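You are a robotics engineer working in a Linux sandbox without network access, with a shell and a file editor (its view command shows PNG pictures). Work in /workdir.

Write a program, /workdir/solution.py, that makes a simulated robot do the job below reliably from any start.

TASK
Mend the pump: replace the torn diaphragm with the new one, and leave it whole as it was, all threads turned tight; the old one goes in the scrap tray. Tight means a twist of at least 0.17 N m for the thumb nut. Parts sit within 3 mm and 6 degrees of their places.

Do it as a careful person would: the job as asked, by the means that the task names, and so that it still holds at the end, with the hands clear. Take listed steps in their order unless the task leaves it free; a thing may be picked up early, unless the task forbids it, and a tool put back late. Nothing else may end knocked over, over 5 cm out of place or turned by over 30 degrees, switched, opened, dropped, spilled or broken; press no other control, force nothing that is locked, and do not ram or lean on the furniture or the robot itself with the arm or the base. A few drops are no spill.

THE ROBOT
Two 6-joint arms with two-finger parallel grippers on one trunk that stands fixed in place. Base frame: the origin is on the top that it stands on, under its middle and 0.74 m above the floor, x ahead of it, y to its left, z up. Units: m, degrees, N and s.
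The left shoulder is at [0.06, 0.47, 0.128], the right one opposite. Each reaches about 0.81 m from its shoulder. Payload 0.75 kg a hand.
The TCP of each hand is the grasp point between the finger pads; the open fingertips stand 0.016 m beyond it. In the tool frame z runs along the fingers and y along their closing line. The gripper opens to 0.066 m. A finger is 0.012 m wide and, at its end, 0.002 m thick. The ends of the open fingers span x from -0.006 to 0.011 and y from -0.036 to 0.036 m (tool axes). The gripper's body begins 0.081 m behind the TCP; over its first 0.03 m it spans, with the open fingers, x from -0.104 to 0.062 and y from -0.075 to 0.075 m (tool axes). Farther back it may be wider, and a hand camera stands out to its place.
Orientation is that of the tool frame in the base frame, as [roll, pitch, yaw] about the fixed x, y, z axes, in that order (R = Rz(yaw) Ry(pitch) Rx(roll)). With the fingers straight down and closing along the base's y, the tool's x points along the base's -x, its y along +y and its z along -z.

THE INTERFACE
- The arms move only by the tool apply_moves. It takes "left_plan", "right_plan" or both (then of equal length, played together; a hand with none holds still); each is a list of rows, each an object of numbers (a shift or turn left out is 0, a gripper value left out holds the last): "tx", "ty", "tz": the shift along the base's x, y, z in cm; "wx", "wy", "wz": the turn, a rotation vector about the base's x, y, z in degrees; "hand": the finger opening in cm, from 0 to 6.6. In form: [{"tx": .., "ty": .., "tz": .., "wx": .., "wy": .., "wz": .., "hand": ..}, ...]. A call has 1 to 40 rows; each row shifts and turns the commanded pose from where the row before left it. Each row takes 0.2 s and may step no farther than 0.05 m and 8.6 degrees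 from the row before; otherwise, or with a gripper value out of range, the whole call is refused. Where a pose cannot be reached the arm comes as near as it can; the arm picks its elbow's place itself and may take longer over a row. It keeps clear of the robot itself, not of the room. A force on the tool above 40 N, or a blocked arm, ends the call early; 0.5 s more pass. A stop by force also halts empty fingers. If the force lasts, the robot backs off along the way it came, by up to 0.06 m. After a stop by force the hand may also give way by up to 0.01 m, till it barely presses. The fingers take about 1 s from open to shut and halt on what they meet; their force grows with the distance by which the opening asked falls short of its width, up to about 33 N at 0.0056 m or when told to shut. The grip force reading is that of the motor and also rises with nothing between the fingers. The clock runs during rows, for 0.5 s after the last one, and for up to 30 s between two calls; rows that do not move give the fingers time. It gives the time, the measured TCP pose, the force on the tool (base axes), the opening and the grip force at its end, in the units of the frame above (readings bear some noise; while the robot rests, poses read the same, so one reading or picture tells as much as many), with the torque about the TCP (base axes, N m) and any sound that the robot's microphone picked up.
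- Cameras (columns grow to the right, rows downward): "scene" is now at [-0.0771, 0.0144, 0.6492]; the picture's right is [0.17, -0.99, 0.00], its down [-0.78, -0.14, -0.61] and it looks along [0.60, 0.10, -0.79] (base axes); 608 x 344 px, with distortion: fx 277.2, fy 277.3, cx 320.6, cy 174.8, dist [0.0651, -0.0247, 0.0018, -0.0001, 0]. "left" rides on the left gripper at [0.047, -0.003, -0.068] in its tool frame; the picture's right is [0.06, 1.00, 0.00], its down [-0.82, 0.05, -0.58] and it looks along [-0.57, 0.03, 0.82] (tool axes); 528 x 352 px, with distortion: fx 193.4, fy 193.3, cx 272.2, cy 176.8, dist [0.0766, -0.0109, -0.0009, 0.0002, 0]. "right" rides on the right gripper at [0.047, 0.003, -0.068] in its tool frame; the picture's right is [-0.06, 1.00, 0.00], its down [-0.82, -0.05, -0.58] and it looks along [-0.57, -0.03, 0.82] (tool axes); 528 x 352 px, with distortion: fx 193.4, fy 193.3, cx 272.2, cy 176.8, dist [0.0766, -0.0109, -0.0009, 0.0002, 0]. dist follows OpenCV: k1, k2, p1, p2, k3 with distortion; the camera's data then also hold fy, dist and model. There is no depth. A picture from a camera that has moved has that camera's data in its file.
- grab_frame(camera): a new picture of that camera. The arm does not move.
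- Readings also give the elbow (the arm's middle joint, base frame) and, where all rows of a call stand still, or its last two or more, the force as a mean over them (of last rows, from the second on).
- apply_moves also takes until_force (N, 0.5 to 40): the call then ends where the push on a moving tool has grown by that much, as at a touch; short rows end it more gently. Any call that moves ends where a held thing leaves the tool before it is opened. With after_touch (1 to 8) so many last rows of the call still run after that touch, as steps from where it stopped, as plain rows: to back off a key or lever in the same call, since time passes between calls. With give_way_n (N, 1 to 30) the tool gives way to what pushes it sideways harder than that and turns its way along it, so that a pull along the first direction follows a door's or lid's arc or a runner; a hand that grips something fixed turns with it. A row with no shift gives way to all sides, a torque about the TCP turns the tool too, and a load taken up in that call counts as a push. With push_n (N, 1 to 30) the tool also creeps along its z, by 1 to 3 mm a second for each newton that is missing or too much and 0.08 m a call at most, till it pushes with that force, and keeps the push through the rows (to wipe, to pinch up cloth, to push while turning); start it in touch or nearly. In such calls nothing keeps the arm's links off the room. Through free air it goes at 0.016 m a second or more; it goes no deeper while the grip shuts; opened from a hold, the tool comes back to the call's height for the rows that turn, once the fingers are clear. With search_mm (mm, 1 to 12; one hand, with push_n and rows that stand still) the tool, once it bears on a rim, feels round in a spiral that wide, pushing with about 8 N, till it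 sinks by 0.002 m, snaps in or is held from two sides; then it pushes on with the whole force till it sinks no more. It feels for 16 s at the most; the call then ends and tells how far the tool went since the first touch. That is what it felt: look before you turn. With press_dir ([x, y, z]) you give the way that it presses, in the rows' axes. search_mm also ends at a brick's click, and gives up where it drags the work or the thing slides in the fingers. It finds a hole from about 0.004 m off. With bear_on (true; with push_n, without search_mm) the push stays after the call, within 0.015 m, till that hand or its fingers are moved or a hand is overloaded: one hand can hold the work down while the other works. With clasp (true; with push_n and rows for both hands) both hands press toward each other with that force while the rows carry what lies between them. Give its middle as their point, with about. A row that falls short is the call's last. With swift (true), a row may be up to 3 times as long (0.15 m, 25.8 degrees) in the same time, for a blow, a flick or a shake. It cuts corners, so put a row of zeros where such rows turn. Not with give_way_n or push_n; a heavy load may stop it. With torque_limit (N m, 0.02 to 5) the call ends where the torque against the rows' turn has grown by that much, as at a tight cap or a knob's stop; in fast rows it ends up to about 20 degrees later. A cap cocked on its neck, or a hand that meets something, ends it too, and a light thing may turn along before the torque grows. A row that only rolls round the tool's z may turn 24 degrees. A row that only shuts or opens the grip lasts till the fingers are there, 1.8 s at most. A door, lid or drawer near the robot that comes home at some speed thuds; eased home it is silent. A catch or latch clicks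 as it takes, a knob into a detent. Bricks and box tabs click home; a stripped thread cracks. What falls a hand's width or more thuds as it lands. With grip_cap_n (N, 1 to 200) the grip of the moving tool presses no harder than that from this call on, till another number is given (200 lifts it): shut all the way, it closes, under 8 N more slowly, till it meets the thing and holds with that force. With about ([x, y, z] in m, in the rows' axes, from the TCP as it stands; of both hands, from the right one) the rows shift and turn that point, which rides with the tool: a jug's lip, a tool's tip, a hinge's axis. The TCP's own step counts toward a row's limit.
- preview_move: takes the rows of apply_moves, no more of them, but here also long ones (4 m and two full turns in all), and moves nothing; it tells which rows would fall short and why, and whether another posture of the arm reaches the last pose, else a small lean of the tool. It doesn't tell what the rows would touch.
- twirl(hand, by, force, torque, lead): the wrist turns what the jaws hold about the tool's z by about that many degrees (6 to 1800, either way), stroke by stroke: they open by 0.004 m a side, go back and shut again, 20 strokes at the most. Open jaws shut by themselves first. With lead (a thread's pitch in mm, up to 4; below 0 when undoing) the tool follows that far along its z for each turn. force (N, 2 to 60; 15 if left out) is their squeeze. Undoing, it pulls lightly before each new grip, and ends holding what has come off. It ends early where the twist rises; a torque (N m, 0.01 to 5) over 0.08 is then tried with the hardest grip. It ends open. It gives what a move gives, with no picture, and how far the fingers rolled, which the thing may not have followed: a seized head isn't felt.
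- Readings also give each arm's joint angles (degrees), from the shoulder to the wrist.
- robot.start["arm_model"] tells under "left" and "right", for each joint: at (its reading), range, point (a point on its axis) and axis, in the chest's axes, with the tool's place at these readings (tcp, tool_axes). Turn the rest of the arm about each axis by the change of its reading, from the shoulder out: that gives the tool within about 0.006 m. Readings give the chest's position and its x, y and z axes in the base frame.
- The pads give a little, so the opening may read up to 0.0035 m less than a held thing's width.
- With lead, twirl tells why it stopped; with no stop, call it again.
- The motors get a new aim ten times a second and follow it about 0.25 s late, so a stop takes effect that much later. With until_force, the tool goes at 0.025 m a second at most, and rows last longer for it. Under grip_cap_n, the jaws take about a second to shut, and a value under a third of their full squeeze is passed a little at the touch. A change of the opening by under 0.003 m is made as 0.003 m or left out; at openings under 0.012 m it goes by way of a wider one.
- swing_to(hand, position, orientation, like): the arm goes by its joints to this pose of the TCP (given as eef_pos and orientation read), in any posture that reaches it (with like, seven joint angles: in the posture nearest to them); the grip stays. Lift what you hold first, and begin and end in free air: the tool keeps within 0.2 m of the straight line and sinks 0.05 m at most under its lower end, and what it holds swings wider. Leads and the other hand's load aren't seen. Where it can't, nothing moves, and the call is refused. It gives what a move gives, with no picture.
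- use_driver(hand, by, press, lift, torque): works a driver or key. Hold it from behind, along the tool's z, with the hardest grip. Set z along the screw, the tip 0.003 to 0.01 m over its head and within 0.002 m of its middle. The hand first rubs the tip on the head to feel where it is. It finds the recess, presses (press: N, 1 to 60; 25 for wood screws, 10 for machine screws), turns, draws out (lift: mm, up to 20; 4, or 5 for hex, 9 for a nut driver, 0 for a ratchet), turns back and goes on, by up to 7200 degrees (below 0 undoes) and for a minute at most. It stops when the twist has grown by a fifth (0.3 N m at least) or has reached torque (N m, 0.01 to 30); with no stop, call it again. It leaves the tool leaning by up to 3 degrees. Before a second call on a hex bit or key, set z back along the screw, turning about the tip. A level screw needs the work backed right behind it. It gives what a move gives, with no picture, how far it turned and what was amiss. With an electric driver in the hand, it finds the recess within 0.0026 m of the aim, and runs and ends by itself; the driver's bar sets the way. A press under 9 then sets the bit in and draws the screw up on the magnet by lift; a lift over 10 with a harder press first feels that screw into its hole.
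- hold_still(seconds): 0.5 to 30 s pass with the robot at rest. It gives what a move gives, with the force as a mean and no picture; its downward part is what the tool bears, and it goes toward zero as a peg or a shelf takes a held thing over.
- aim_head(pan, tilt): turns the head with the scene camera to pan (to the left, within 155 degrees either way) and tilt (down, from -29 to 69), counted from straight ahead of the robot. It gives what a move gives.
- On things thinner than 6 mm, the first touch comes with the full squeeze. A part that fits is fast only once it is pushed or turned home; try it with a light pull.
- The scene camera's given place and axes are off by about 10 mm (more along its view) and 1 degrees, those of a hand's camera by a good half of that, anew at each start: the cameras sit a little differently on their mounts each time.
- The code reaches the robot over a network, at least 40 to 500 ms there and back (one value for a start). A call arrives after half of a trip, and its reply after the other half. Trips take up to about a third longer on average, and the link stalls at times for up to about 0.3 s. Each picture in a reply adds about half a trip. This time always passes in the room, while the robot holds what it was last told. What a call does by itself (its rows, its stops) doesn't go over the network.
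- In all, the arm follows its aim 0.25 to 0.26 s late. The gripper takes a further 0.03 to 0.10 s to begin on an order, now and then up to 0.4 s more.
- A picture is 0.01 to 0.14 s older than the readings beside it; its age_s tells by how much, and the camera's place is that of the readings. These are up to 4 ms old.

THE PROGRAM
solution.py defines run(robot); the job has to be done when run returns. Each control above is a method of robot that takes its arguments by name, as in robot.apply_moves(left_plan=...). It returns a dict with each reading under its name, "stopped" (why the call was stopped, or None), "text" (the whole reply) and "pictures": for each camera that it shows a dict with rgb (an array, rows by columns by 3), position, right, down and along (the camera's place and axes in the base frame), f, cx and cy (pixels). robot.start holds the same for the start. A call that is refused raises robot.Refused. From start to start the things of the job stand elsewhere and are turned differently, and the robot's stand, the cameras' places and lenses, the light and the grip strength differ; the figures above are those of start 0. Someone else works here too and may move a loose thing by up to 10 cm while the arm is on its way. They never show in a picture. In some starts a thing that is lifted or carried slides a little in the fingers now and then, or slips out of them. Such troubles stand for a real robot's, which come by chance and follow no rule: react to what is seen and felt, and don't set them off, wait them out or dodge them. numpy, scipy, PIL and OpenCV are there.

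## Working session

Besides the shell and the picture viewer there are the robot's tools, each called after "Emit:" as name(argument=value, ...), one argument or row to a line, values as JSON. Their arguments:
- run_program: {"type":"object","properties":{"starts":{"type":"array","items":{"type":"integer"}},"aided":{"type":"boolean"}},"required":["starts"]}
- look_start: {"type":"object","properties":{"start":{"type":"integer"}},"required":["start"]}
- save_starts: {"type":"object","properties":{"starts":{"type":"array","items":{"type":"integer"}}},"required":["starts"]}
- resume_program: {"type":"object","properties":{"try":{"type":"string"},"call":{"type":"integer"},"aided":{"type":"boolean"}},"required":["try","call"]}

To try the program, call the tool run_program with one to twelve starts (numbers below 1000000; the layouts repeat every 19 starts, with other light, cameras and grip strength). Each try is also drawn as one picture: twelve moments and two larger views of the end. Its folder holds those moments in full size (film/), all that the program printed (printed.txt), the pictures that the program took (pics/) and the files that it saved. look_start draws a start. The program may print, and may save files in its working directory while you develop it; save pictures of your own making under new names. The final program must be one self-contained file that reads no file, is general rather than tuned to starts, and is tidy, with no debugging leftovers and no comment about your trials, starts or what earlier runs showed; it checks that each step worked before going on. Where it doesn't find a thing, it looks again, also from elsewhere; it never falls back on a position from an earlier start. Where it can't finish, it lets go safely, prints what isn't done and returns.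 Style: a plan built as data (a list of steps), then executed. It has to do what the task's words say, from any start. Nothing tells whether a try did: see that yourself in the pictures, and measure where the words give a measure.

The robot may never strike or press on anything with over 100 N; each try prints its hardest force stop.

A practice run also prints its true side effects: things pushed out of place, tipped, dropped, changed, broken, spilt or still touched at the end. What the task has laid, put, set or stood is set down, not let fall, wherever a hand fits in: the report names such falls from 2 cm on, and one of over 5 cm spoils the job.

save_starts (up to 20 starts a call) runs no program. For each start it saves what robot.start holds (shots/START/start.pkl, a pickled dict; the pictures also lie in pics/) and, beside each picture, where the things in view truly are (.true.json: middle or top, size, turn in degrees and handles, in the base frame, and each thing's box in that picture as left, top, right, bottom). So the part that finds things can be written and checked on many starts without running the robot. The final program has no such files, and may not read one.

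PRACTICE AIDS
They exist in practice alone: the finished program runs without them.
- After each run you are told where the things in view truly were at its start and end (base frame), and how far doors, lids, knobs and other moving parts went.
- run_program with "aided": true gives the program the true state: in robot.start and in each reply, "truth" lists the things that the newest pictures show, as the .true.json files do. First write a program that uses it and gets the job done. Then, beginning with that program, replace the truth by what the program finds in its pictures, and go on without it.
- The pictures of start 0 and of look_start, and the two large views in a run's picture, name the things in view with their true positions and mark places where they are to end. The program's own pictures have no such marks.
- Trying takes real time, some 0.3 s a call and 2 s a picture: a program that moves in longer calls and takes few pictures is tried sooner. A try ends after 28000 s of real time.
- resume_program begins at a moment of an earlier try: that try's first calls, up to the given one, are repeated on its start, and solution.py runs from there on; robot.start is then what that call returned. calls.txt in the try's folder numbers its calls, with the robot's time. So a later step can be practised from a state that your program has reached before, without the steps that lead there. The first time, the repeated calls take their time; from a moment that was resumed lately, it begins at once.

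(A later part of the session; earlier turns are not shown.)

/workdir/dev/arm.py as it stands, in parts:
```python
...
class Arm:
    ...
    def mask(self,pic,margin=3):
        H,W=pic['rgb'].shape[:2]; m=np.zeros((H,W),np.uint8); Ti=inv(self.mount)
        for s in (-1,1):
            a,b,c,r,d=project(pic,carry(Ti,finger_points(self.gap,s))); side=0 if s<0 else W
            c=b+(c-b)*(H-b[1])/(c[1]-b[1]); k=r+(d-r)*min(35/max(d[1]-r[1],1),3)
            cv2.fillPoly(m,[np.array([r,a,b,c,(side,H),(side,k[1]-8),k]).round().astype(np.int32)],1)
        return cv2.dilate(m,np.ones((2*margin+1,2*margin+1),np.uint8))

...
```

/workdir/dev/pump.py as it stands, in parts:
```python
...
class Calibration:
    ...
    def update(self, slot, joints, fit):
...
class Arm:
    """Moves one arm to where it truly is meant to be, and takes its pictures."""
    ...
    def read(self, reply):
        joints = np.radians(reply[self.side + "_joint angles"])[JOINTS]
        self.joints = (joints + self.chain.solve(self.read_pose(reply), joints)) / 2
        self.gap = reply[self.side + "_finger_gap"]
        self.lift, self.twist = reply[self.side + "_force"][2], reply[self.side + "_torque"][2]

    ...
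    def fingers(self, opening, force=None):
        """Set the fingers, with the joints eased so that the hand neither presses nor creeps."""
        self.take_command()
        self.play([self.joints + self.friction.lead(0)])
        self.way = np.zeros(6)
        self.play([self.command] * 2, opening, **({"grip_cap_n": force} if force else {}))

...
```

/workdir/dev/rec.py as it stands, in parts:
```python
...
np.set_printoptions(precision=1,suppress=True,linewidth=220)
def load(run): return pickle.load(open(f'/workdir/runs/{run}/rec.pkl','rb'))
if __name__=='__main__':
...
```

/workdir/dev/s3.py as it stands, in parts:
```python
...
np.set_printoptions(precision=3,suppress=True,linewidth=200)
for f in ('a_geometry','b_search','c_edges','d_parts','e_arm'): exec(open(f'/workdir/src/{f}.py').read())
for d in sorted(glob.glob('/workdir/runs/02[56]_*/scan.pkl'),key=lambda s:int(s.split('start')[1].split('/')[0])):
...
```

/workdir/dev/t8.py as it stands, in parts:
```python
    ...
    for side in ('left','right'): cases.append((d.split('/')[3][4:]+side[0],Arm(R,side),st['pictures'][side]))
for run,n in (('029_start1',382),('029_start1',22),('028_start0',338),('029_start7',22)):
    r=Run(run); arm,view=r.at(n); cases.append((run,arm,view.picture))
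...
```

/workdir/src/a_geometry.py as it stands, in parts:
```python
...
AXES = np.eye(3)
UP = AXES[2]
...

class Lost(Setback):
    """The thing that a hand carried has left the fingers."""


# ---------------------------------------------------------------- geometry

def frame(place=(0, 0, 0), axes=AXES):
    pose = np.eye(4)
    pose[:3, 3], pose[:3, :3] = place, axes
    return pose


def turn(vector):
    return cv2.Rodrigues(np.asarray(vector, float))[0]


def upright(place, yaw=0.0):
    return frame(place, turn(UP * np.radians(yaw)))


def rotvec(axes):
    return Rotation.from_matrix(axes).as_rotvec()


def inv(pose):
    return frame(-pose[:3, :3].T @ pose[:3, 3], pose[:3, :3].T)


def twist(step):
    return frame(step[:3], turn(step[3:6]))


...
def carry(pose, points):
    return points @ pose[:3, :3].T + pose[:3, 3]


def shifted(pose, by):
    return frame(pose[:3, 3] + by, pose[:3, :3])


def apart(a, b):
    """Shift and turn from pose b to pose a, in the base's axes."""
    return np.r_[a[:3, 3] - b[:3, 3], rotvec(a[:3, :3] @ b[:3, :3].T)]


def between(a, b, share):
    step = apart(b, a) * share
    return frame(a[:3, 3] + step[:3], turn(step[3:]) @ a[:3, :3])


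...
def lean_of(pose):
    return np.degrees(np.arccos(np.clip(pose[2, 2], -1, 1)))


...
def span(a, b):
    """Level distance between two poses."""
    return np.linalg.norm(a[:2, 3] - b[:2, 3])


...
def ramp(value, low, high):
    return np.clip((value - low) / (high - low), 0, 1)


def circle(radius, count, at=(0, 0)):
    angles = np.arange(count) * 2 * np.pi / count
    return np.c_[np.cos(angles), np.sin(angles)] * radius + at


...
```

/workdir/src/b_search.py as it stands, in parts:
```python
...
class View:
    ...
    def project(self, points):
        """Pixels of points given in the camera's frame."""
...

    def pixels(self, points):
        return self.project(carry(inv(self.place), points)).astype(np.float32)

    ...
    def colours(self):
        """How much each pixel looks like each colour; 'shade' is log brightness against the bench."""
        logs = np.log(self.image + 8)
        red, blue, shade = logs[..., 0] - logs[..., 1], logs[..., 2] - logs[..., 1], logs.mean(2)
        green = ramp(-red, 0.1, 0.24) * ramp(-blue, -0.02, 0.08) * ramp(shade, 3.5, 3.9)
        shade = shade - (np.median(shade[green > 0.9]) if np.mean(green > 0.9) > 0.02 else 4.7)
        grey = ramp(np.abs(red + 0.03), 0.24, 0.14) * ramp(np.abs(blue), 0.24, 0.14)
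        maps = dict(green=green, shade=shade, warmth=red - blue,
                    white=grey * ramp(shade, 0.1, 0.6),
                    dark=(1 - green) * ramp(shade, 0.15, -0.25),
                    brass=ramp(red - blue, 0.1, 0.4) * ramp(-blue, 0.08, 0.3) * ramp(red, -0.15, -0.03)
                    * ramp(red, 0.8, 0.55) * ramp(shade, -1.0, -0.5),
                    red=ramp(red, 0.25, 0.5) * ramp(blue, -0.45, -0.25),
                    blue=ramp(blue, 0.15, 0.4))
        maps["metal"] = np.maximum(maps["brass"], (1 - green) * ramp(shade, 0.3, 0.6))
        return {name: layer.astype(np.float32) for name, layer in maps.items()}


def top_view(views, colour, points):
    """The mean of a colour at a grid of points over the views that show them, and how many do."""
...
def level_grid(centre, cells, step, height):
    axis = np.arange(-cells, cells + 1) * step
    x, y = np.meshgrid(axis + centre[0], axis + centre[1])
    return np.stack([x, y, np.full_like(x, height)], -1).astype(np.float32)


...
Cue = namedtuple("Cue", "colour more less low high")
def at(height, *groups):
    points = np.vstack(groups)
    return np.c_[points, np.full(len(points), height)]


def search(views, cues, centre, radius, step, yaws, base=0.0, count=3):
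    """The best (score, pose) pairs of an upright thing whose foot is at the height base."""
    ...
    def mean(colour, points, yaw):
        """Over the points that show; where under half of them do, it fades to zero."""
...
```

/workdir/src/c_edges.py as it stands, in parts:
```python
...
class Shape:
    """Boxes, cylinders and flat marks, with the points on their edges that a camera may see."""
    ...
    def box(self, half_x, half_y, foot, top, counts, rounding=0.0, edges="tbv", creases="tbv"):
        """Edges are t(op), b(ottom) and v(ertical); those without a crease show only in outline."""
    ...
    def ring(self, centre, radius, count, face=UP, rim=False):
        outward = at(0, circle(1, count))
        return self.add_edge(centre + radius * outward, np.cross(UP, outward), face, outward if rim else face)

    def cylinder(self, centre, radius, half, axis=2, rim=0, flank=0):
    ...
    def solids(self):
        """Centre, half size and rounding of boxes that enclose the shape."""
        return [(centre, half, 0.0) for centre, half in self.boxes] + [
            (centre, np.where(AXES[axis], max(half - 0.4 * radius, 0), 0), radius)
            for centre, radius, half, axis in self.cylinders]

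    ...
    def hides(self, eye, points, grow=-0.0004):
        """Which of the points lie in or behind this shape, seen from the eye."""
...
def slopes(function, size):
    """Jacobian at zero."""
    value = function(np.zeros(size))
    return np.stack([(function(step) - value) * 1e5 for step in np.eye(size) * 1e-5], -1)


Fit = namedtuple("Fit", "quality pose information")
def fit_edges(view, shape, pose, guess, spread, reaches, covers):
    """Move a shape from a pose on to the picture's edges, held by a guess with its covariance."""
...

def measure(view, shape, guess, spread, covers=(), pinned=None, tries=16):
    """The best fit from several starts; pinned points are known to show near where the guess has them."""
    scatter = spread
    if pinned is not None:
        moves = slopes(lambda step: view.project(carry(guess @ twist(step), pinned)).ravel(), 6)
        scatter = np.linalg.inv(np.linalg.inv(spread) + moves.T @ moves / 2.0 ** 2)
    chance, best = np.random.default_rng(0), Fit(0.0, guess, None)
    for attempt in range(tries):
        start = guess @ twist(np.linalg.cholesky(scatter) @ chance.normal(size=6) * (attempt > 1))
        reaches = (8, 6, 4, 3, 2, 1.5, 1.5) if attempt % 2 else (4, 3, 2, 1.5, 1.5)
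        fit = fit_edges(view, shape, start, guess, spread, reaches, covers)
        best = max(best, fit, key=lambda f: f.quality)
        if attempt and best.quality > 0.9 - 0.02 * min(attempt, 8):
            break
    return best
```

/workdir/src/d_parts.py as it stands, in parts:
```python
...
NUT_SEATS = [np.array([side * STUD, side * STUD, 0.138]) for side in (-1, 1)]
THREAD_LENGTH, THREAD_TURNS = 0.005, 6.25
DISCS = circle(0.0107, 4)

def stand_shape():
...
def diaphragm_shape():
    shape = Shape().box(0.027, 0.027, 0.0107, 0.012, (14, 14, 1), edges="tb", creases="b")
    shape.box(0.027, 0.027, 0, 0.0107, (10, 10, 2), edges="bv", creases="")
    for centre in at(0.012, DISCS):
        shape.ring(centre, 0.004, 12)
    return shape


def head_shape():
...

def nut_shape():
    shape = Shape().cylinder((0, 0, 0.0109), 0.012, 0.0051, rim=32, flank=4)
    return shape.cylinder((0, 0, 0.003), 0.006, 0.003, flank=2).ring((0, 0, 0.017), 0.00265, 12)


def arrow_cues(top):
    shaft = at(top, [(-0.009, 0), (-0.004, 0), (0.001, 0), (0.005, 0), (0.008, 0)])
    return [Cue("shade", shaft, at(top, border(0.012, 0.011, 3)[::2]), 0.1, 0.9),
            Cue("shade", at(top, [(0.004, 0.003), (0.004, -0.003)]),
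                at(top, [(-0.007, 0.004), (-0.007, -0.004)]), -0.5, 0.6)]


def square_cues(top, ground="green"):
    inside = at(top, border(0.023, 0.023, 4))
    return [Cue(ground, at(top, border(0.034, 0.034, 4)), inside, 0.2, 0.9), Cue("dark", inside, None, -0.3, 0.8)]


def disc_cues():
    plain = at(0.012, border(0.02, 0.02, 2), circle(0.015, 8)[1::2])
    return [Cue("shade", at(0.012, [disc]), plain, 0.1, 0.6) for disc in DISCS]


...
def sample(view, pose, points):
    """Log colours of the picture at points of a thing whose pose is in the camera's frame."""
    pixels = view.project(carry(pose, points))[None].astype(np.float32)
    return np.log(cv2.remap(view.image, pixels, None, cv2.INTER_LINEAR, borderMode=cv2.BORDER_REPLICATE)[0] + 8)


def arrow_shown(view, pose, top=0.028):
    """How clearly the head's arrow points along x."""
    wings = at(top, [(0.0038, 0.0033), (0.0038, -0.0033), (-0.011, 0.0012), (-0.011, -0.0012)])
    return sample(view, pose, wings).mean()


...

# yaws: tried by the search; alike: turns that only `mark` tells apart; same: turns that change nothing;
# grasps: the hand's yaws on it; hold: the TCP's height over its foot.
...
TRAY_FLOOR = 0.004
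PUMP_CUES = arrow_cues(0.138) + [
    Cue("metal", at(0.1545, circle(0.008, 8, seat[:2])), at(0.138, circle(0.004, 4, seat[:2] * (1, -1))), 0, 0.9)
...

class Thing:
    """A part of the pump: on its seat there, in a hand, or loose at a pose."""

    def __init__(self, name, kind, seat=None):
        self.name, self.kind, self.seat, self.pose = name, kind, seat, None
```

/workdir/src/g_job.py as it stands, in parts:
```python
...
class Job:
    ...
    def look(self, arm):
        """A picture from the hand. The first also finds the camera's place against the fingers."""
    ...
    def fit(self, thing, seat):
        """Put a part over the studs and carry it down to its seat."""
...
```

```bash
cd /workdir; cp -r src src_v1; python - <<'E'
def sub(f,*pairs):
    s=open(f).read()
    for a,b in pairs:
        assert s.count(a)==1,(f,a,s.count(a)); s=s.replace(a,b)
    open(f,'w').write(s)
sub('src/a_geometry.py',('''def rotvec(axes):''','''def pitched(angle):
    return frame(axes=turn(AXES[1] * np.radians(angle)))


def rotvec(axes):'''),
('''def between(a, b, share):''','''def distance(a, b):
    """One figure for how far two poses are apart: the shift, with the turn counted at an arm of 3 cm."""
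    return np.linalg.norm(apart(a, b) * np.repeat([1, 0.03], 3))


def between(a, b, share):'''),
('''class Lost(Setback):
    """The thing that a hand carried has left the fingers."""


''',''))
s=open('src/b_search.py').read()
a=s.index("        shade = shade - (np.median"); b=s.index("        return {name: layer")
s=s[:a]+'''        bench = green > 0.9
        shade = shade - (np.median(shade[bench]) if bench.mean() > 0.02 else 4.7)
        yellow = (np.median(blue[bench]) if bench.mean() > 0.02 else -0.2) - blue
        grey = ramp(np.abs(red + 0.03), 0.24, 0.14) * ramp(np.abs(blue), 0.24, 0.14)
        bright = (1 - green) * ramp(shade, 0.3, 0.6)
        brass = (ramp(red - blue, 0.1, 0.4) * ramp(-blue, 0.08, 0.3) * ramp(red, -0.15, -0.03)
                 * ramp(red, 0.8, 0.55) * ramp(shade, -1.0, -0.5))
        maps = dict(green=green, shade=shade, warmth=red - blue,
                    white=grey * ramp(shade, 0.1, 0.6),
                    dark=(1 - green) * ramp(shade, 0.15, -0.25),
                    red=ramp(red, 0.25, 0.5) * ramp(blue, -0.45, -0.25),
                    blue=ramp(blue, 0.15, 0.4),
                    metal=np.maximum(brass, bright),
                    yellow=np.maximum(ramp(yellow, 0.12, 0.35), bright * ramp(red - blue, 0.05, 0.15)))
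        maps["ground"] = np.maximum(green, maps["red"])
'''+s[b:]
s=s.replace('''    def pixels(self, points):''','''    def hide(self, shape, pose):
        """Mask a shape that stands at a pose in the camera's frame."""
        for centre, half, rounding in shape.solids():
            corners = centre + (half + rounding + 0.002) * np.array(list(product((-1, 1), repeat=3)))
            cv2.fillConvexPoly(self.mask, cv2.convexHull(self.project(carry(pose, corners)).astype(np.int32)), 1)

    def pixels(self, points):''')
open('src/b_search.py','w').write(s)
s=open('src/c_edges.py').read()
a=s.index("def measure(view")
s=s[:a]+'''def measure(view, shape, guess, spread, covers=(), pinned=None, tries=16, reach=8, enough=0.9):
    """The best fit from several starts; pinned points are known to show near where the guess has them."""
    scatter = spread
    if pinned is not None:
        moves = slopes(lambda step: view.project(carry(guess @ twist(step), pinned)).ravel(), 6)
        scatter = np.linalg.inv(np.linalg.inv(spread) + moves.T @ moves / 2.0 ** 2)
    chance, best = np.random.default_rng(0), Fit(0.0, guess, None)
    for attempt in range(tries):
        start = guess @ twist(np.linalg.cholesky(scatter) @ chance.normal(size=6) * (attempt > 1))
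        reaches = [r for r in (24, 16, 11, 8, 6, 4, 3, 2, 1.5, 1.5) if r <= (reach if attempt % 2 else reach / 2)]
        best = max(best, fit_edges(view, shape, start, guess, spread, reaches, covers), key=lambda fit: fit.quality)
        if attempt and best.quality > enough - 0.02 * min(attempt, 8):
            break
    return best


'''
open('src/c_edges.py','w').write(s)
s=open('src/d_parts.py').read()
a=s.index("def nut_shape"); b=s.index("def arrow_cues")
s=s[:a]+'''def nut_shape():
    shape = Shape().cylinder((0, 0, 0.0109), 0.012, 0.0051, rim=32, flank=4)
    shape.cylinder((0, 0, 0.003), 0.006, 0.003, rim=14, flank=2)
    return shape.ring(UP * NUT_TOP, 0.00265, 12).ring(UP * 0, 0.00265, 12, -UP)


def tray_shape():
    end, side = (Shape().box(*half, 0, 0.03, (0, 0, 0), edges="") for half in ((0.002, 0.06), (0.075, 0.002)))
    return Shape(*((wall, s * offset) for wall, offset in ((end, AXES[0] * 0.073), (side, AXES[1] * 0.058))
                   for s in (-1, 1)))


'''+s[b:]
s=s.replace("THREAD_LENGTH, THREAD_TURNS = 0.005, 6.25\n","THREAD_LENGTH, THREAD_TURNS, NUT_TOP = 0.005, 6.25, 0.017\n")
s=s.replace('''def square_cues(top, ground="green"):''','''def square_cues(top):''').replace("Cue(ground, at(top","Cue(\"ground\", at(top")
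s=s.replace('''def arrow_shown(view, pose, top=0.028):''','''def arrow_shown(view, pose):''').replace("wings = at(top,","wings = at(0.028,")
a=s.index("# yaws: tried"); b=s.index("PUMP_CUES =")
s=s[:a]+'''def bore_shown(view, pose):
    """How clearly the nut's bore shows in whichever end faces the camera."""
    eye = inv(pose)[:3, 3]
    height = NUT_TOP * (eye[2] > 0)
    if abs(eye[2] - height) < 0.25 * np.linalg.norm(eye):
        return 0
    around = np.median(sample(view, pose, at(height, circle(0.0045, 12))).mean(1))
    return ramp(around - sample(view, pose, at(height, circle(0.0012, 6))).mean(), 0.1, 0.9)


def nut_cues():
    return [Cue("yellow", at(0.012, circle(0.007, 8)), at(0.012, circle(0.02, 12)), 0.1, 0.9),
            Cue("metal", at(NUT_TOP, circle(0.006, 8)), at(NUT_TOP, circle(0.018, 12)), -0.1, 0.5)]


# yaws: tried by the search; alike: turns that only `mark` tells apart; same: turns that change nothing;
# grasps: the hand's yaws on it; tilts: the ways in which it can lie;
# middle: the height in it that the pads take; depth: how far that is beyond the TCP.
Kind = namedtuple("Kind", "shape cues yaws alike mark same grasps tilts width opening middle depth")
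ANY_YAW = range(0, 360, 30)
NUT = Kind(nut_shape(), nut_cues(), [0], [0], bore_shown, ANY_YAW, ANY_YAW, [0, 45, 90, 180],
           0.023, 0.042, 0.011, 0.009)
DIAPHRAGM = Kind(diaphragm_shape(), disc_cues() + square_cues(0.012), range(0, 90, 10), [0, 90], holes_shown,
                 [0, 180], [0, 90, 180, 270], [0], 0.054, 0.066, 0.006, 0.013)
HEAD = Kind(head_shape(), arrow_cues(0.028) + square_cues(0.028), range(0, 360, 10), [0, 180], arrow_shown,
            [0], [0, 180], [0], 0.054, 0.066, 0.014, 0.013)
STAND, TRAY, TRAY_FLOOR = stand_shape(), tray_shape(), 0.004
'''+s[b:]
a=s.index("class Thing")
s=s[:a]+'''def facing(kind, view, pose):
    """Of the turns that leave a thing's outline the same, the one that its marks speak for."""
    return max((upright(UP * 0, yaw) for yaw in kind.alike), key=lambda turned: kind.mark(view, pose @ turned))


def heights(kind, pose):
    return carry(pose, kind.shape.edges[:, :3])[:, 2]


def lying(kind, place, yaw=0.0, tilt=0.0):
    """The pose of a thing that is tipped toward a yaw and touches the ground, with its middle over a place."""
    tipped = pitched(tilt) @ frame(-UP * kind.middle)
    return upright(place, yaw) @ shifted(tipped, -UP * heights(kind, tipped).min())


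def likeliest_lie(views, place):
    """The pose of a nut near a place on the ground, by its silhouette and its bore in several views."""
    lies = [lying(NUT, place, yaw, tilt) for tilt in NUT.tilts for yaw in (range(0, 360, 15) if tilt % 180 else [0])]
    step, scores, poses = 0.0008, np.zeros(len(lies)), None
    wide, narrow = (level_grid(place[:2], cells, step, place[2] + NUT.middle) for cells in (42, 28))
    for view in views:
        yellow, shown = top_view([view], "yellow", wide)
        eye, results = view.place[:3, 3], []
        beyond = eye + 1.5 * (narrow.reshape(-1, 3) - eye)
        for lie in lies:
            figure = NUT.shape.hides(carry(inv(lie), eye), carry(inv(lie), beyond), 0).reshape(narrow.shape[:2])
            match = cv2.matchTemplate(shown * (2 * yellow - 1), figure.astype(np.float32), cv2.TM_CCORR)
            _, area, _, cell = cv2.minMaxLoc(match)
            pose = shifted(lie, np.r_[np.subtract(cell, 14) * step, 0])
            results.append((area * step ** 2 / 450e-6 + 0.1 * bore_shown(view, inv(view.place) @ pose), pose))
        if max(score for score, _ in results) > 0.5:
            scores, poses = scores + [score for score, _ in results], [pose for _, pose in results]
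    return None if poses is None else poses[scores.argmax()]


class Thing:
    """A part of the pump: on its seat there, in a hand, or loose at a pose."""

    def __init__(self, name, kind, seat=None):
        self.name, self.kind, self.seat, self.home = name, kind, seat, seat
        self.pose, self.sure, self.laid, self.views = None, False, False, []

    def place(self, pose=None, seat=None, sure=False):
        """Note where it has got to; what was seen of it before no longer holds."""
        self.pose, self.seat, self.sure, self.laid, self.views = pose, seat, sure, sure, []

    @property
    def tilt(self):
        return min(self.kind.tilts, key=lambda tilt: abs(tilt - lean_of(self.pose)))

    @property
    def centre(self):
        """A frame at its middle, upright whichever way it lies."""
        return self.pose @ frame(UP * self.kind.middle) @ pitched(-self.tilt)


'''
open('src/d_parts.py','w').write(s)
E
cd dev; cat > t9.py <<'E'
import pickle,numpy as np,time
np.set_printoptions(precision=2,suppress=True,linewidth=200)
for f in ('a_geometry','b_search','c_edges','d_parts','e_arm'): exec(open(f'/workdir/src/{f}.py').read().replace("    return None if poses is None else poses[scores.argmax()]","    globals()['SC']=scores\n    return None if poses is None else poses[scores.argmax()]"))
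for run in ('028_start0','029_start1','029_start7'):
    st,L=pickle.load(open(f'/workdir/runs/{run}/rec.pkl','rb')); snaps,_=pickle.load(open(f'/workdir/runs/{run}/snaps.pkl','rb'))
    class R:
        start=st
        def grab_frame(camera): return L[n-1][2]
    arms=[Arm(R,s) for s in ('left','right')]
    for k,n in snaps:
        if k!='look': continue
        i=L[n-1][1]['camera']=='right'; a=arms[i]; d=snaps[k,n]['arms'][i]; vars(a.calibration).update(d['cal']); a.joints=d['joints']; a.gap=d['gap']
        if d['load']: continue
        view=a.look()
        for t in L[n-1][2]['truth']:
            c=np.array(t.get('centre',[0,0,1]))
            if 'nut' in t['name'] and c[2]<0.02 and np.linalg.norm(view.place[:3,3]-c)<0.25:
                px=np.rint(view.pixels(c[None])[0]).astype(int)
                if not(10<px[0]<518 and 10<px[1]<340) or view.mask[px[1],px[0]]: continue
                hits=search([view],NUT.cues,c[:2],0.13,0.0015,[0],count=2); hit=min(hits,key=lambda h:span(h[1],frame(c)))
                t0=time.time(); P=likeliest_lie([view],hit[1][:3,3])
                print(run,n,'true',t['tilt'],'blob %.2f d%.0f'%(hit[0],span(hit[1],frame(c))*1e3),'other %.2f'%[h for h in hits if h is not hit][0][0],P is not None and (round(lean_of(P)),round(np.degrees(np.arctan2(P[1,2],P[0,2])))),np.array([SC[0],SC[1:25].max(),SC[25:49].max(),SC[49]]),'rev %.2f'%SC[25+(SC[25:49].argmax()+12)%24],'%.2fs'%(time.time()-t0))
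E
python t9.py
```

```text
028_start0 241 true 0 blob 1.01 d6 other 0.06 (0, 0) [1.18 1.07 0.91 1.16] rev 0.89 0.06s
028_start0 502 true 90 blob 1.00 d6 other 0.10 (90, 135) [0.42 0.51 0.62 0.47] rev 0.49 0.06s
028_start0 502 true 0 blob 1.01 d9 other 0.08 (0, 0) [1.61 1.51 1.53 1.47] rev 1.52 0.06s
028_start0 506 true 90 blob 1.01 d6 other 0.11 (90, 135) [0.71 0.78 0.85 0.76] rev 0.76 0.06s
028_start0 517 true 90 blob 1.01 d9 other 0.12 (90, 135) [1.12 1.15 1.26 1.14] rev 1.14 0.06s
028_start0 522 true 90 blob 1.01 d7 other 0.07 (90, 135) [0.49 0.57 0.7  0.54] rev 0.56 0.05s
028_start0 526 true 90 blob 1.01 d6 other 0.10 (90, 135) [0.74 0.8  0.86 0.79] rev 0.78 0.06s
028_start0 531 true 90 blob 1.01 d7 other 0.08 (90, 135) [0.51 0.59 0.66 0.56] rev 0.57 0.05s
028_start0 535 true 90 blob 1.01 d6 other 0.11 (90, 135) [0.69 0.75 0.88 0.74] rev 0.74 0.06s
028_start0 535 true 0 blob 1.00 d5 other 0.11 (180, 0) [0.68 0.64 0.64 0.72] rev 0.64 0.06s
028_start0 545 true 90 blob 1.01 d9 other 0.12 (90, 135) [1.1  1.16 1.19 1.13] rev 1.13 0.05s
028_start0 550 true 90 blob 1.01 d7 other 0.08 (90, 135) [0.52 0.61 0.67 0.57] rev 0.59 0.05s
028_start0 554 true 90 blob 1.01 d7 other 0.10 (90, 135) [0.7  0.76 0.89 0.75] rev 0.75 0.05s
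028_start0 562 true 90 blob 1.01 d9 other 0.12 (90, 135) [1.1  1.15 1.17 1.13] rev 1.13 0.05s
028_start0 567 true 90 blob 1.01 d7 other 0.08 (90, 135) [0.46 0.54 0.61 0.5 ] rev 0.53 0.05s
028_start0 571 true 90 blob 1.01 d6 other 0.11 (90, 135) [0.72 0.78 0.85 0.77] rev 0.76 0.06s
028_start0 571 true 0 blob 0.85 d4 other 0.11 (180, 0) [0.54 0.5  0.5  0.58] rev 0.50 0.06s
028_start0 579 true 90 blob 1.01 d9 other 0.13 (90, 135) [1.07 1.14 1.2  1.11] rev 1.11 0.06s
028_start0 584 true 90 blob 1.01 d7 other 0.07 (90, 135) [0.48 0.57 0.66 0.53] rev 0.56 0.05s
028_start0 588 true 90 blob 1.01 d6 other 0.10 (90, 135) [0.71 0.77 0.84 0.76] rev 0.76 0.05s
028_start0 596 true 90 blob 1.01 d9 other 0.12 (90, 135) [1.1  1.16 1.23 1.13] rev 1.12 0.05s
029_start1 156 true 0 blob 1.01 d10 other 0.04 (0, 0) [1.24 1.13 1.03 1.21] rev 1.00 0.06s
029_start1 295 true 0 blob 1.01 d6 other 0.04 (180, 0) [1.14 1.06 1.06 1.15] rev 1.05 0.05s
029_start1 295 true 0 blob 1.01 d8 other 0.04 (180, 0) [1.19 1.08 0.98 1.2 ] rev 0.96 0.06s
029_start1 333 true 0 blob 1.01 d7 other 0.04 (0, 0) [1.49 1.41 1.4  1.42] rev 1.39 0.05s
029_start7 153 true 0 blob 0.98 d8 other 0.10 (180, 0) [0.77 0.65 0.56 0.77] rev 0.54 0.05s
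029_start7 302 true 0 blob 0.98 d9 other 0.04 (180, 0) [0.63 0.53 0.5  0.65] rev 0.45 0.05s
029_start7 388 true 0 blob 1.01 d2 other 0.06 (0, 0) [1.67 1.62 1.62 1.54] rev 1.62 0.05s
029_start7 423 true 0 blob 0.94 d2 other 0.53 (0, 0) [1.88 1.78 1.79 1.64] rev 1.76 0.05s
029_start7 430 true 0 blob 0.73 d5 other 0.82 (0, 0) [1.97 1.9  1.91 1.73] rev 1.89 0.05s
029_start7 552 true 0 blob 0.87 d8 other 0.10 False [0. 0. 0. 0.] rev 0.00 0.05s
029_start7 556 true 0 blob 1.01 d7 other 0.11 (180, 0) [0.82 0.75 0.67 0.82] rev 0.60 0.05s
029_start7 563 true 0 blob 1.01 d2 other 0.25 (0, 0) [1.4  1.28 1.24 1.26] rev 1.18 0.05s
029_start7 563 true 0 blob 0.91 d7 other 0.37 (45, 30) [0.74 0.79 0.77 0.68] rev 0.75 0.05s
029_start7 684 true 0 blob 0.87 d7 other 0.05 False [0. 0. 0. 0.] rev 0.00 0.05s
029_start7 688 true 0 blob 1.01 d7 other 0.04 (180, 0) [0.81 0.73 0.7  0.82] rev 0.66 0.05s
029_start7 696 true 0 blob 1.01 d3 other 0.04 (0, 0) [1.43 1.31 1.26 1.26] rev 1.20 0.05s
```

```bash
cd /workdir; ls; wc -l src/*.py src_v1/*.py; cat build.sh; cat src/a_geometry.py src/b_search.py
```

```text
__pycache__
build.sh
dev
mont.py
pics
runs
shots
solution.py
src
src_v1
start0
   117 src/a_geometry.py
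   124 src/b_search.py
   170 src/c_edges.py
   195 src/d_parts.py
   324 src/e_arm.py
    81 src/f_room.py
   635 src/g_job.py
    52 src/h_plan.py
   112 src_v1/a_geometry.py
   113 src_v1/b_search.py
   171 src_v1/c_edges.py
   128 src_v1/d_parts.py
   324 src_v1/e_arm.py
    81 src_v1/f_room.py
   635 src_v1/g_job.py
    52 src_v1/h_plan.py
  3314 total
#!/bin/bash
# build.sh [final]  -> solution.py
cd /workdir; cat src/[a-h]_*.py > dev/pump.py
if [ "$1" = final ]; then cp dev/pump.py solution.py; else cat dev/pump.py dev/tail.py $1 > solution.py; fi
python -m py_compile solution.py
"""Mend the pump: nuts off, head off, torn diaphragm to the tray, new one on, head on, nuts tight.

Things are found by colour patterns and measured by fitting edge models to the hand's pictures.
The same pictures calibrate each arm, so that a part can be put over the studs within a millimetre.
"""
from collections import namedtuple
from functools import cached_property
from itertools import groupby, product

import cv2
import numpy as np
from scipy.spatial.transform import Rotation

AXES = np.eye(3)
UP = AXES[2]


class Setback(Exception):
    """A step did not work this time."""


# ---------------------------------------------------------------- geometry

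def frame(place=(0, 0, 0), axes=AXES):
    pose = np.eye(4)
    pose[:3, 3], pose[:3, :3] = place, axes
    return pose


def turn(vector):
    return cv2.Rodrigues(np.asarray(vector, float))[0]


def upright(place, yaw=0.0):
    return frame(place, turn(UP * np.radians(yaw)))


def pitched(angle):
    return frame(axes=turn(AXES[1] * np.radians(angle)))


def rotvec(axes):
    return Rotation.from_matrix(axes).as_rotvec()


def inv(pose):
    return frame(-pose[:3, :3].T @ pose[:3, 3], pose[:3, :3].T)


def twist(step):
    return frame(step[:3], turn(step[3:6]))


def untwist(pose):
    return np.r_[pose[:3, 3], rotvec(pose[:3, :3])]


def carry(pose, points):
    return points @ pose[:3, :3].T + pose[:3, 3]


def shifted(pose, by):
    return frame(pose[:3, 3] + by, pose[:3, :3])


def apart(a, b):
    """Shift and turn from pose b to pose a, in the base's axes."""
    return np.r_[a[:3, 3] - b[:3, 3], rotvec(a[:3, :3] @ b[:3, :3].T)]


def distance(a, b):
    """One figure for how far two poses are apart: the shift, with the turn counted at an arm of 3 cm."""
    return np.linalg.norm(apart(a, b) * np.repeat([1, 0.03], 3))


def between(a, b, share):
    step = apart(b, a) * share
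    return frame(a[:3, 3] + step[:3], turn(step[3:]) @ a[:3, :3])


def yaw_of(pose):
    return np.degrees(np.arctan2(pose[1, 0], pose[0, 0]))


def lean_of(pose):
    return np.degrees(np.arccos(np.clip(pose[2, 2], -1, 1)))


def wrap(angle, period=360):
    return (angle + period / 2) % period - period / 2


def span(a, b):
    """Level distance between two poses."""
    return np.linalg.norm(a[:2, 3] - b[:2, 3])


def fingers_down(place, yaw):
    """Tool pose with the fingers straight down and the camera looking along yaw."""
    return upright(place, yaw) @ frame(axes=np.diag([-1.0, 1, -1]))


def ramp(value, low, high):
    return np.clip((value - low) / (high - low), 0, 1)


def circle(radius, count, at=(0, 0)):
    angles = np.arange(count) * 2 * np.pi / count
    return np.c_[np.cos(angles), np.sin(angles)] * radius + at


def border(half_x, half_y, count):
    shares = (np.arange(count) + 0.5) / count * 2 - 1
    return np.array([point for u in shares for s in (-1, 1)
                     for point in ((u * half_x, s * half_y), (s * half_x, u * half_y))])


# ---------------------------------------------------------------- pictures and colour search

class View:
    """A picture with its lens, its camera's place and a mask of what hides the scene."""

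    def __init__(self, picture, place=None):
        self.picture = picture
        self.height, self.width = picture["rgb"].shape[:2]
        self.image = cv2.GaussianBlur(picture["rgb"].astype(np.float32), (0, 0), 0.6)
        self.mask = np.zeros((self.height, self.width), np.uint8)
        if place is None:
            axes = np.array([picture[k] for k in ("right", "down", "along")], float).T
            place = frame(picture["position"], Rotation.from_matrix(axes).as_matrix())
        self.place = place

    def project(self, points):
        """Pixels of points given in the camera's frame."""
        lens = self.picture
        depth = np.maximum(points[..., 2], 1e-3)
        x, y = np.clip(points[..., 0] / depth, -1.9, 1.9), np.clip(points[..., 1] / depth, -1.5, 1.5)
        k1, k2, p1, p2, k3 = map(float, lens["dist"])
        r2 = x * x + y * y
        gain = 1 + r2 * (k1 + r2 * (k2 + r2 * k3))
        return np.stack([lens["f"] * (x * gain + 2 * p1 * x * y + p2 * (r2 + 2 * x * x)) + lens["cx"],
                         lens["fy"] * (y * gain + p1 * (r2 + 2 * y * y) + 2 * p2 * x * y) + lens["cy"]], -1)

    def hide(self, shape, pose):
        """Mask a shape that stands at a pose in the camera's frame."""
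        for centre, half, rounding in shape.solids():
            corners = centre + (half + rounding + 0.002) * np.array(list(product((-1, 1), repeat=3)))
            cv2.fillConvexPoly(self.mask, cv2.convexHull(self.project(carry(pose, corners)).astype(np.int32)), 1)

    def pixels(self, points):
        return self.project(carry(inv(self.place), points)).astype(np.float32)

    @cached_property
    def colours(self):
        """How much each pixel looks like each colour; 'shade' is log brightness against the bench."""
        logs = np.log(self.image + 8)
        red, blue, shade = logs[..., 0] - logs[..., 1], logs[..., 2] - logs[..., 1], logs.mean(2)
        green = ramp(-red, 0.1, 0.24) * ramp(-blue, -0.02, 0.08) * ramp(shade, 3.5, 3.9)
        bench = green > 0.9
        shade = shade - (np.median(shade[bench]) if bench.mean() > 0.02 else 4.7)
        yellow = (np.median(blue[bench]) if bench.mean() > 0.02 else -0.2) - blue
        grey = ramp(np.abs(red + 0.03), 0.24, 0.14) * ramp(np.abs(blue), 0.24, 0.14)
        bright = (1 - green) * ramp(shade, 0.3, 0.6)
        brass = (ramp(red - blue, 0.1, 0.4) * ramp(-blue, 0.08, 0.3) * ramp(red, -0.15, -0.03)
                 * ramp(red, 0.8, 0.55) * ramp(shade, -1.0, -0.5))
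        maps = dict(green=green, shade=shade, warmth=red - blue,
                    white=grey * ramp(shade, 0.1, 0.6),
                    dark=(1 - green) * ramp(shade, 0.15, -0.25),
                    red=ramp(red, 0.25, 0.5) * ramp(blue, -0.45, -0.25),
                    blue=ramp(blue, 0.15, 0.4),
                    metal=np.maximum(brass, bright),
                    yellow=np.maximum(ramp(yellow, 0.12, 0.35), bright * ramp(red - blue, 0.05, 0.15)))
        maps["ground"] = np.maximum(green, maps["red"])
        return {name: layer.astype(np.float32) for name, layer in maps.items()}


def top_view(views, colour, points):
    """The mean of a colour at a grid of points over the views that show them, and how many do."""
    total, count = 0, 0
    for view in views:
        pixels = view.pixels(points)
        shown = cv2.remap((view.mask == 0).astype(np.float32), pixels, None, cv2.INTER_NEAREST)
        total = total + shown * cv2.remap(view.colours[colour], pixels, None, cv2.INTER_LINEAR,
                                          borderMode=cv2.BORDER_REPLICATE)
        count = count + shown
    return total / np.maximum(count, 1), count


def level_grid(centre, cells, step, height):
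    axis = np.arange(-cells, cells + 1) * step
    x, y = np.meshgrid(axis + centre[0], axis + centre[1])
    return np.stack([x, y, np.full_like(x, height)], -1).astype(np.float32)


# A cue holds where a colour's mean at some points, less its mean at others, rises from low to high.
Cue = namedtuple("Cue", "colour more less low high")


def at(height, *groups):
    points = np.vstack(groups)
    return np.c_[points, np.full(len(points), height)]


def search(views, cues, centre, radius, step, yaws, base=0.0, count=3):
    """The best (score, pose) pairs of an upright thing whose foot is at the height base."""
    inner = int(radius / step)
    margin = 1 + int(max(np.hypot(*points[:, :2].T).max() for cue in cues
                         for points in (cue.more, cue.less) if points is not None) / step + 0.5)
    size, layers = 2 * inner + 1, {}

    def mean(colour, points, yaw):
        """Over the points that show; where under half of them do, it fades to zero."""
        if points is None:
            return 0
        total = np.zeros((2, size, size), np.float32)
        offsets = np.rint(carry(upright((0, 0, 0), yaw), points)[:, :2] / step).astype(int) + margin
        for (i, j), height in zip(offsets, points[:, 2]):
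            if (colour, height) not in layers:
                layer, shown = top_view(views, colour, level_grid(centre, inner + margin, step, base + height))
                layers[colour, height] = np.array([layer, shown > 0], np.float32)
            total += layers[colour, height][:, j:j + size, i:i + size]
        return total[0] / np.maximum(total[1], len(points) / 2)

    best, best_yaw = np.zeros((size, size), np.float32), np.zeros((size, size))
    for yaw in yaws:
        score = 1
        for cue in cues:
            value = mean(cue.colour, cue.more, yaw) - mean(cue.colour, cue.less, yaw)
            score = score * (0.01 + ramp(value, cue.low, cue.high))
        score = cv2.GaussianBlur(score, (0, 0), 0.6)
        best_yaw[score > best] = yaw
        best = np.maximum(best, score)
    found = []
    for _ in range(count):
        j, i = np.unravel_index(best.argmax(), best.shape)
        place = (centre[0] + (i - inner) * step, centre[1] + (j - inner) * step, base)
        found.append((float(best[j, i]) ** (1 / len(cues)), upright(place, best_yaw[j, i])))
        cv2.circle(best, (int(i), int(j)), margin, 0, -1)
    return found
```

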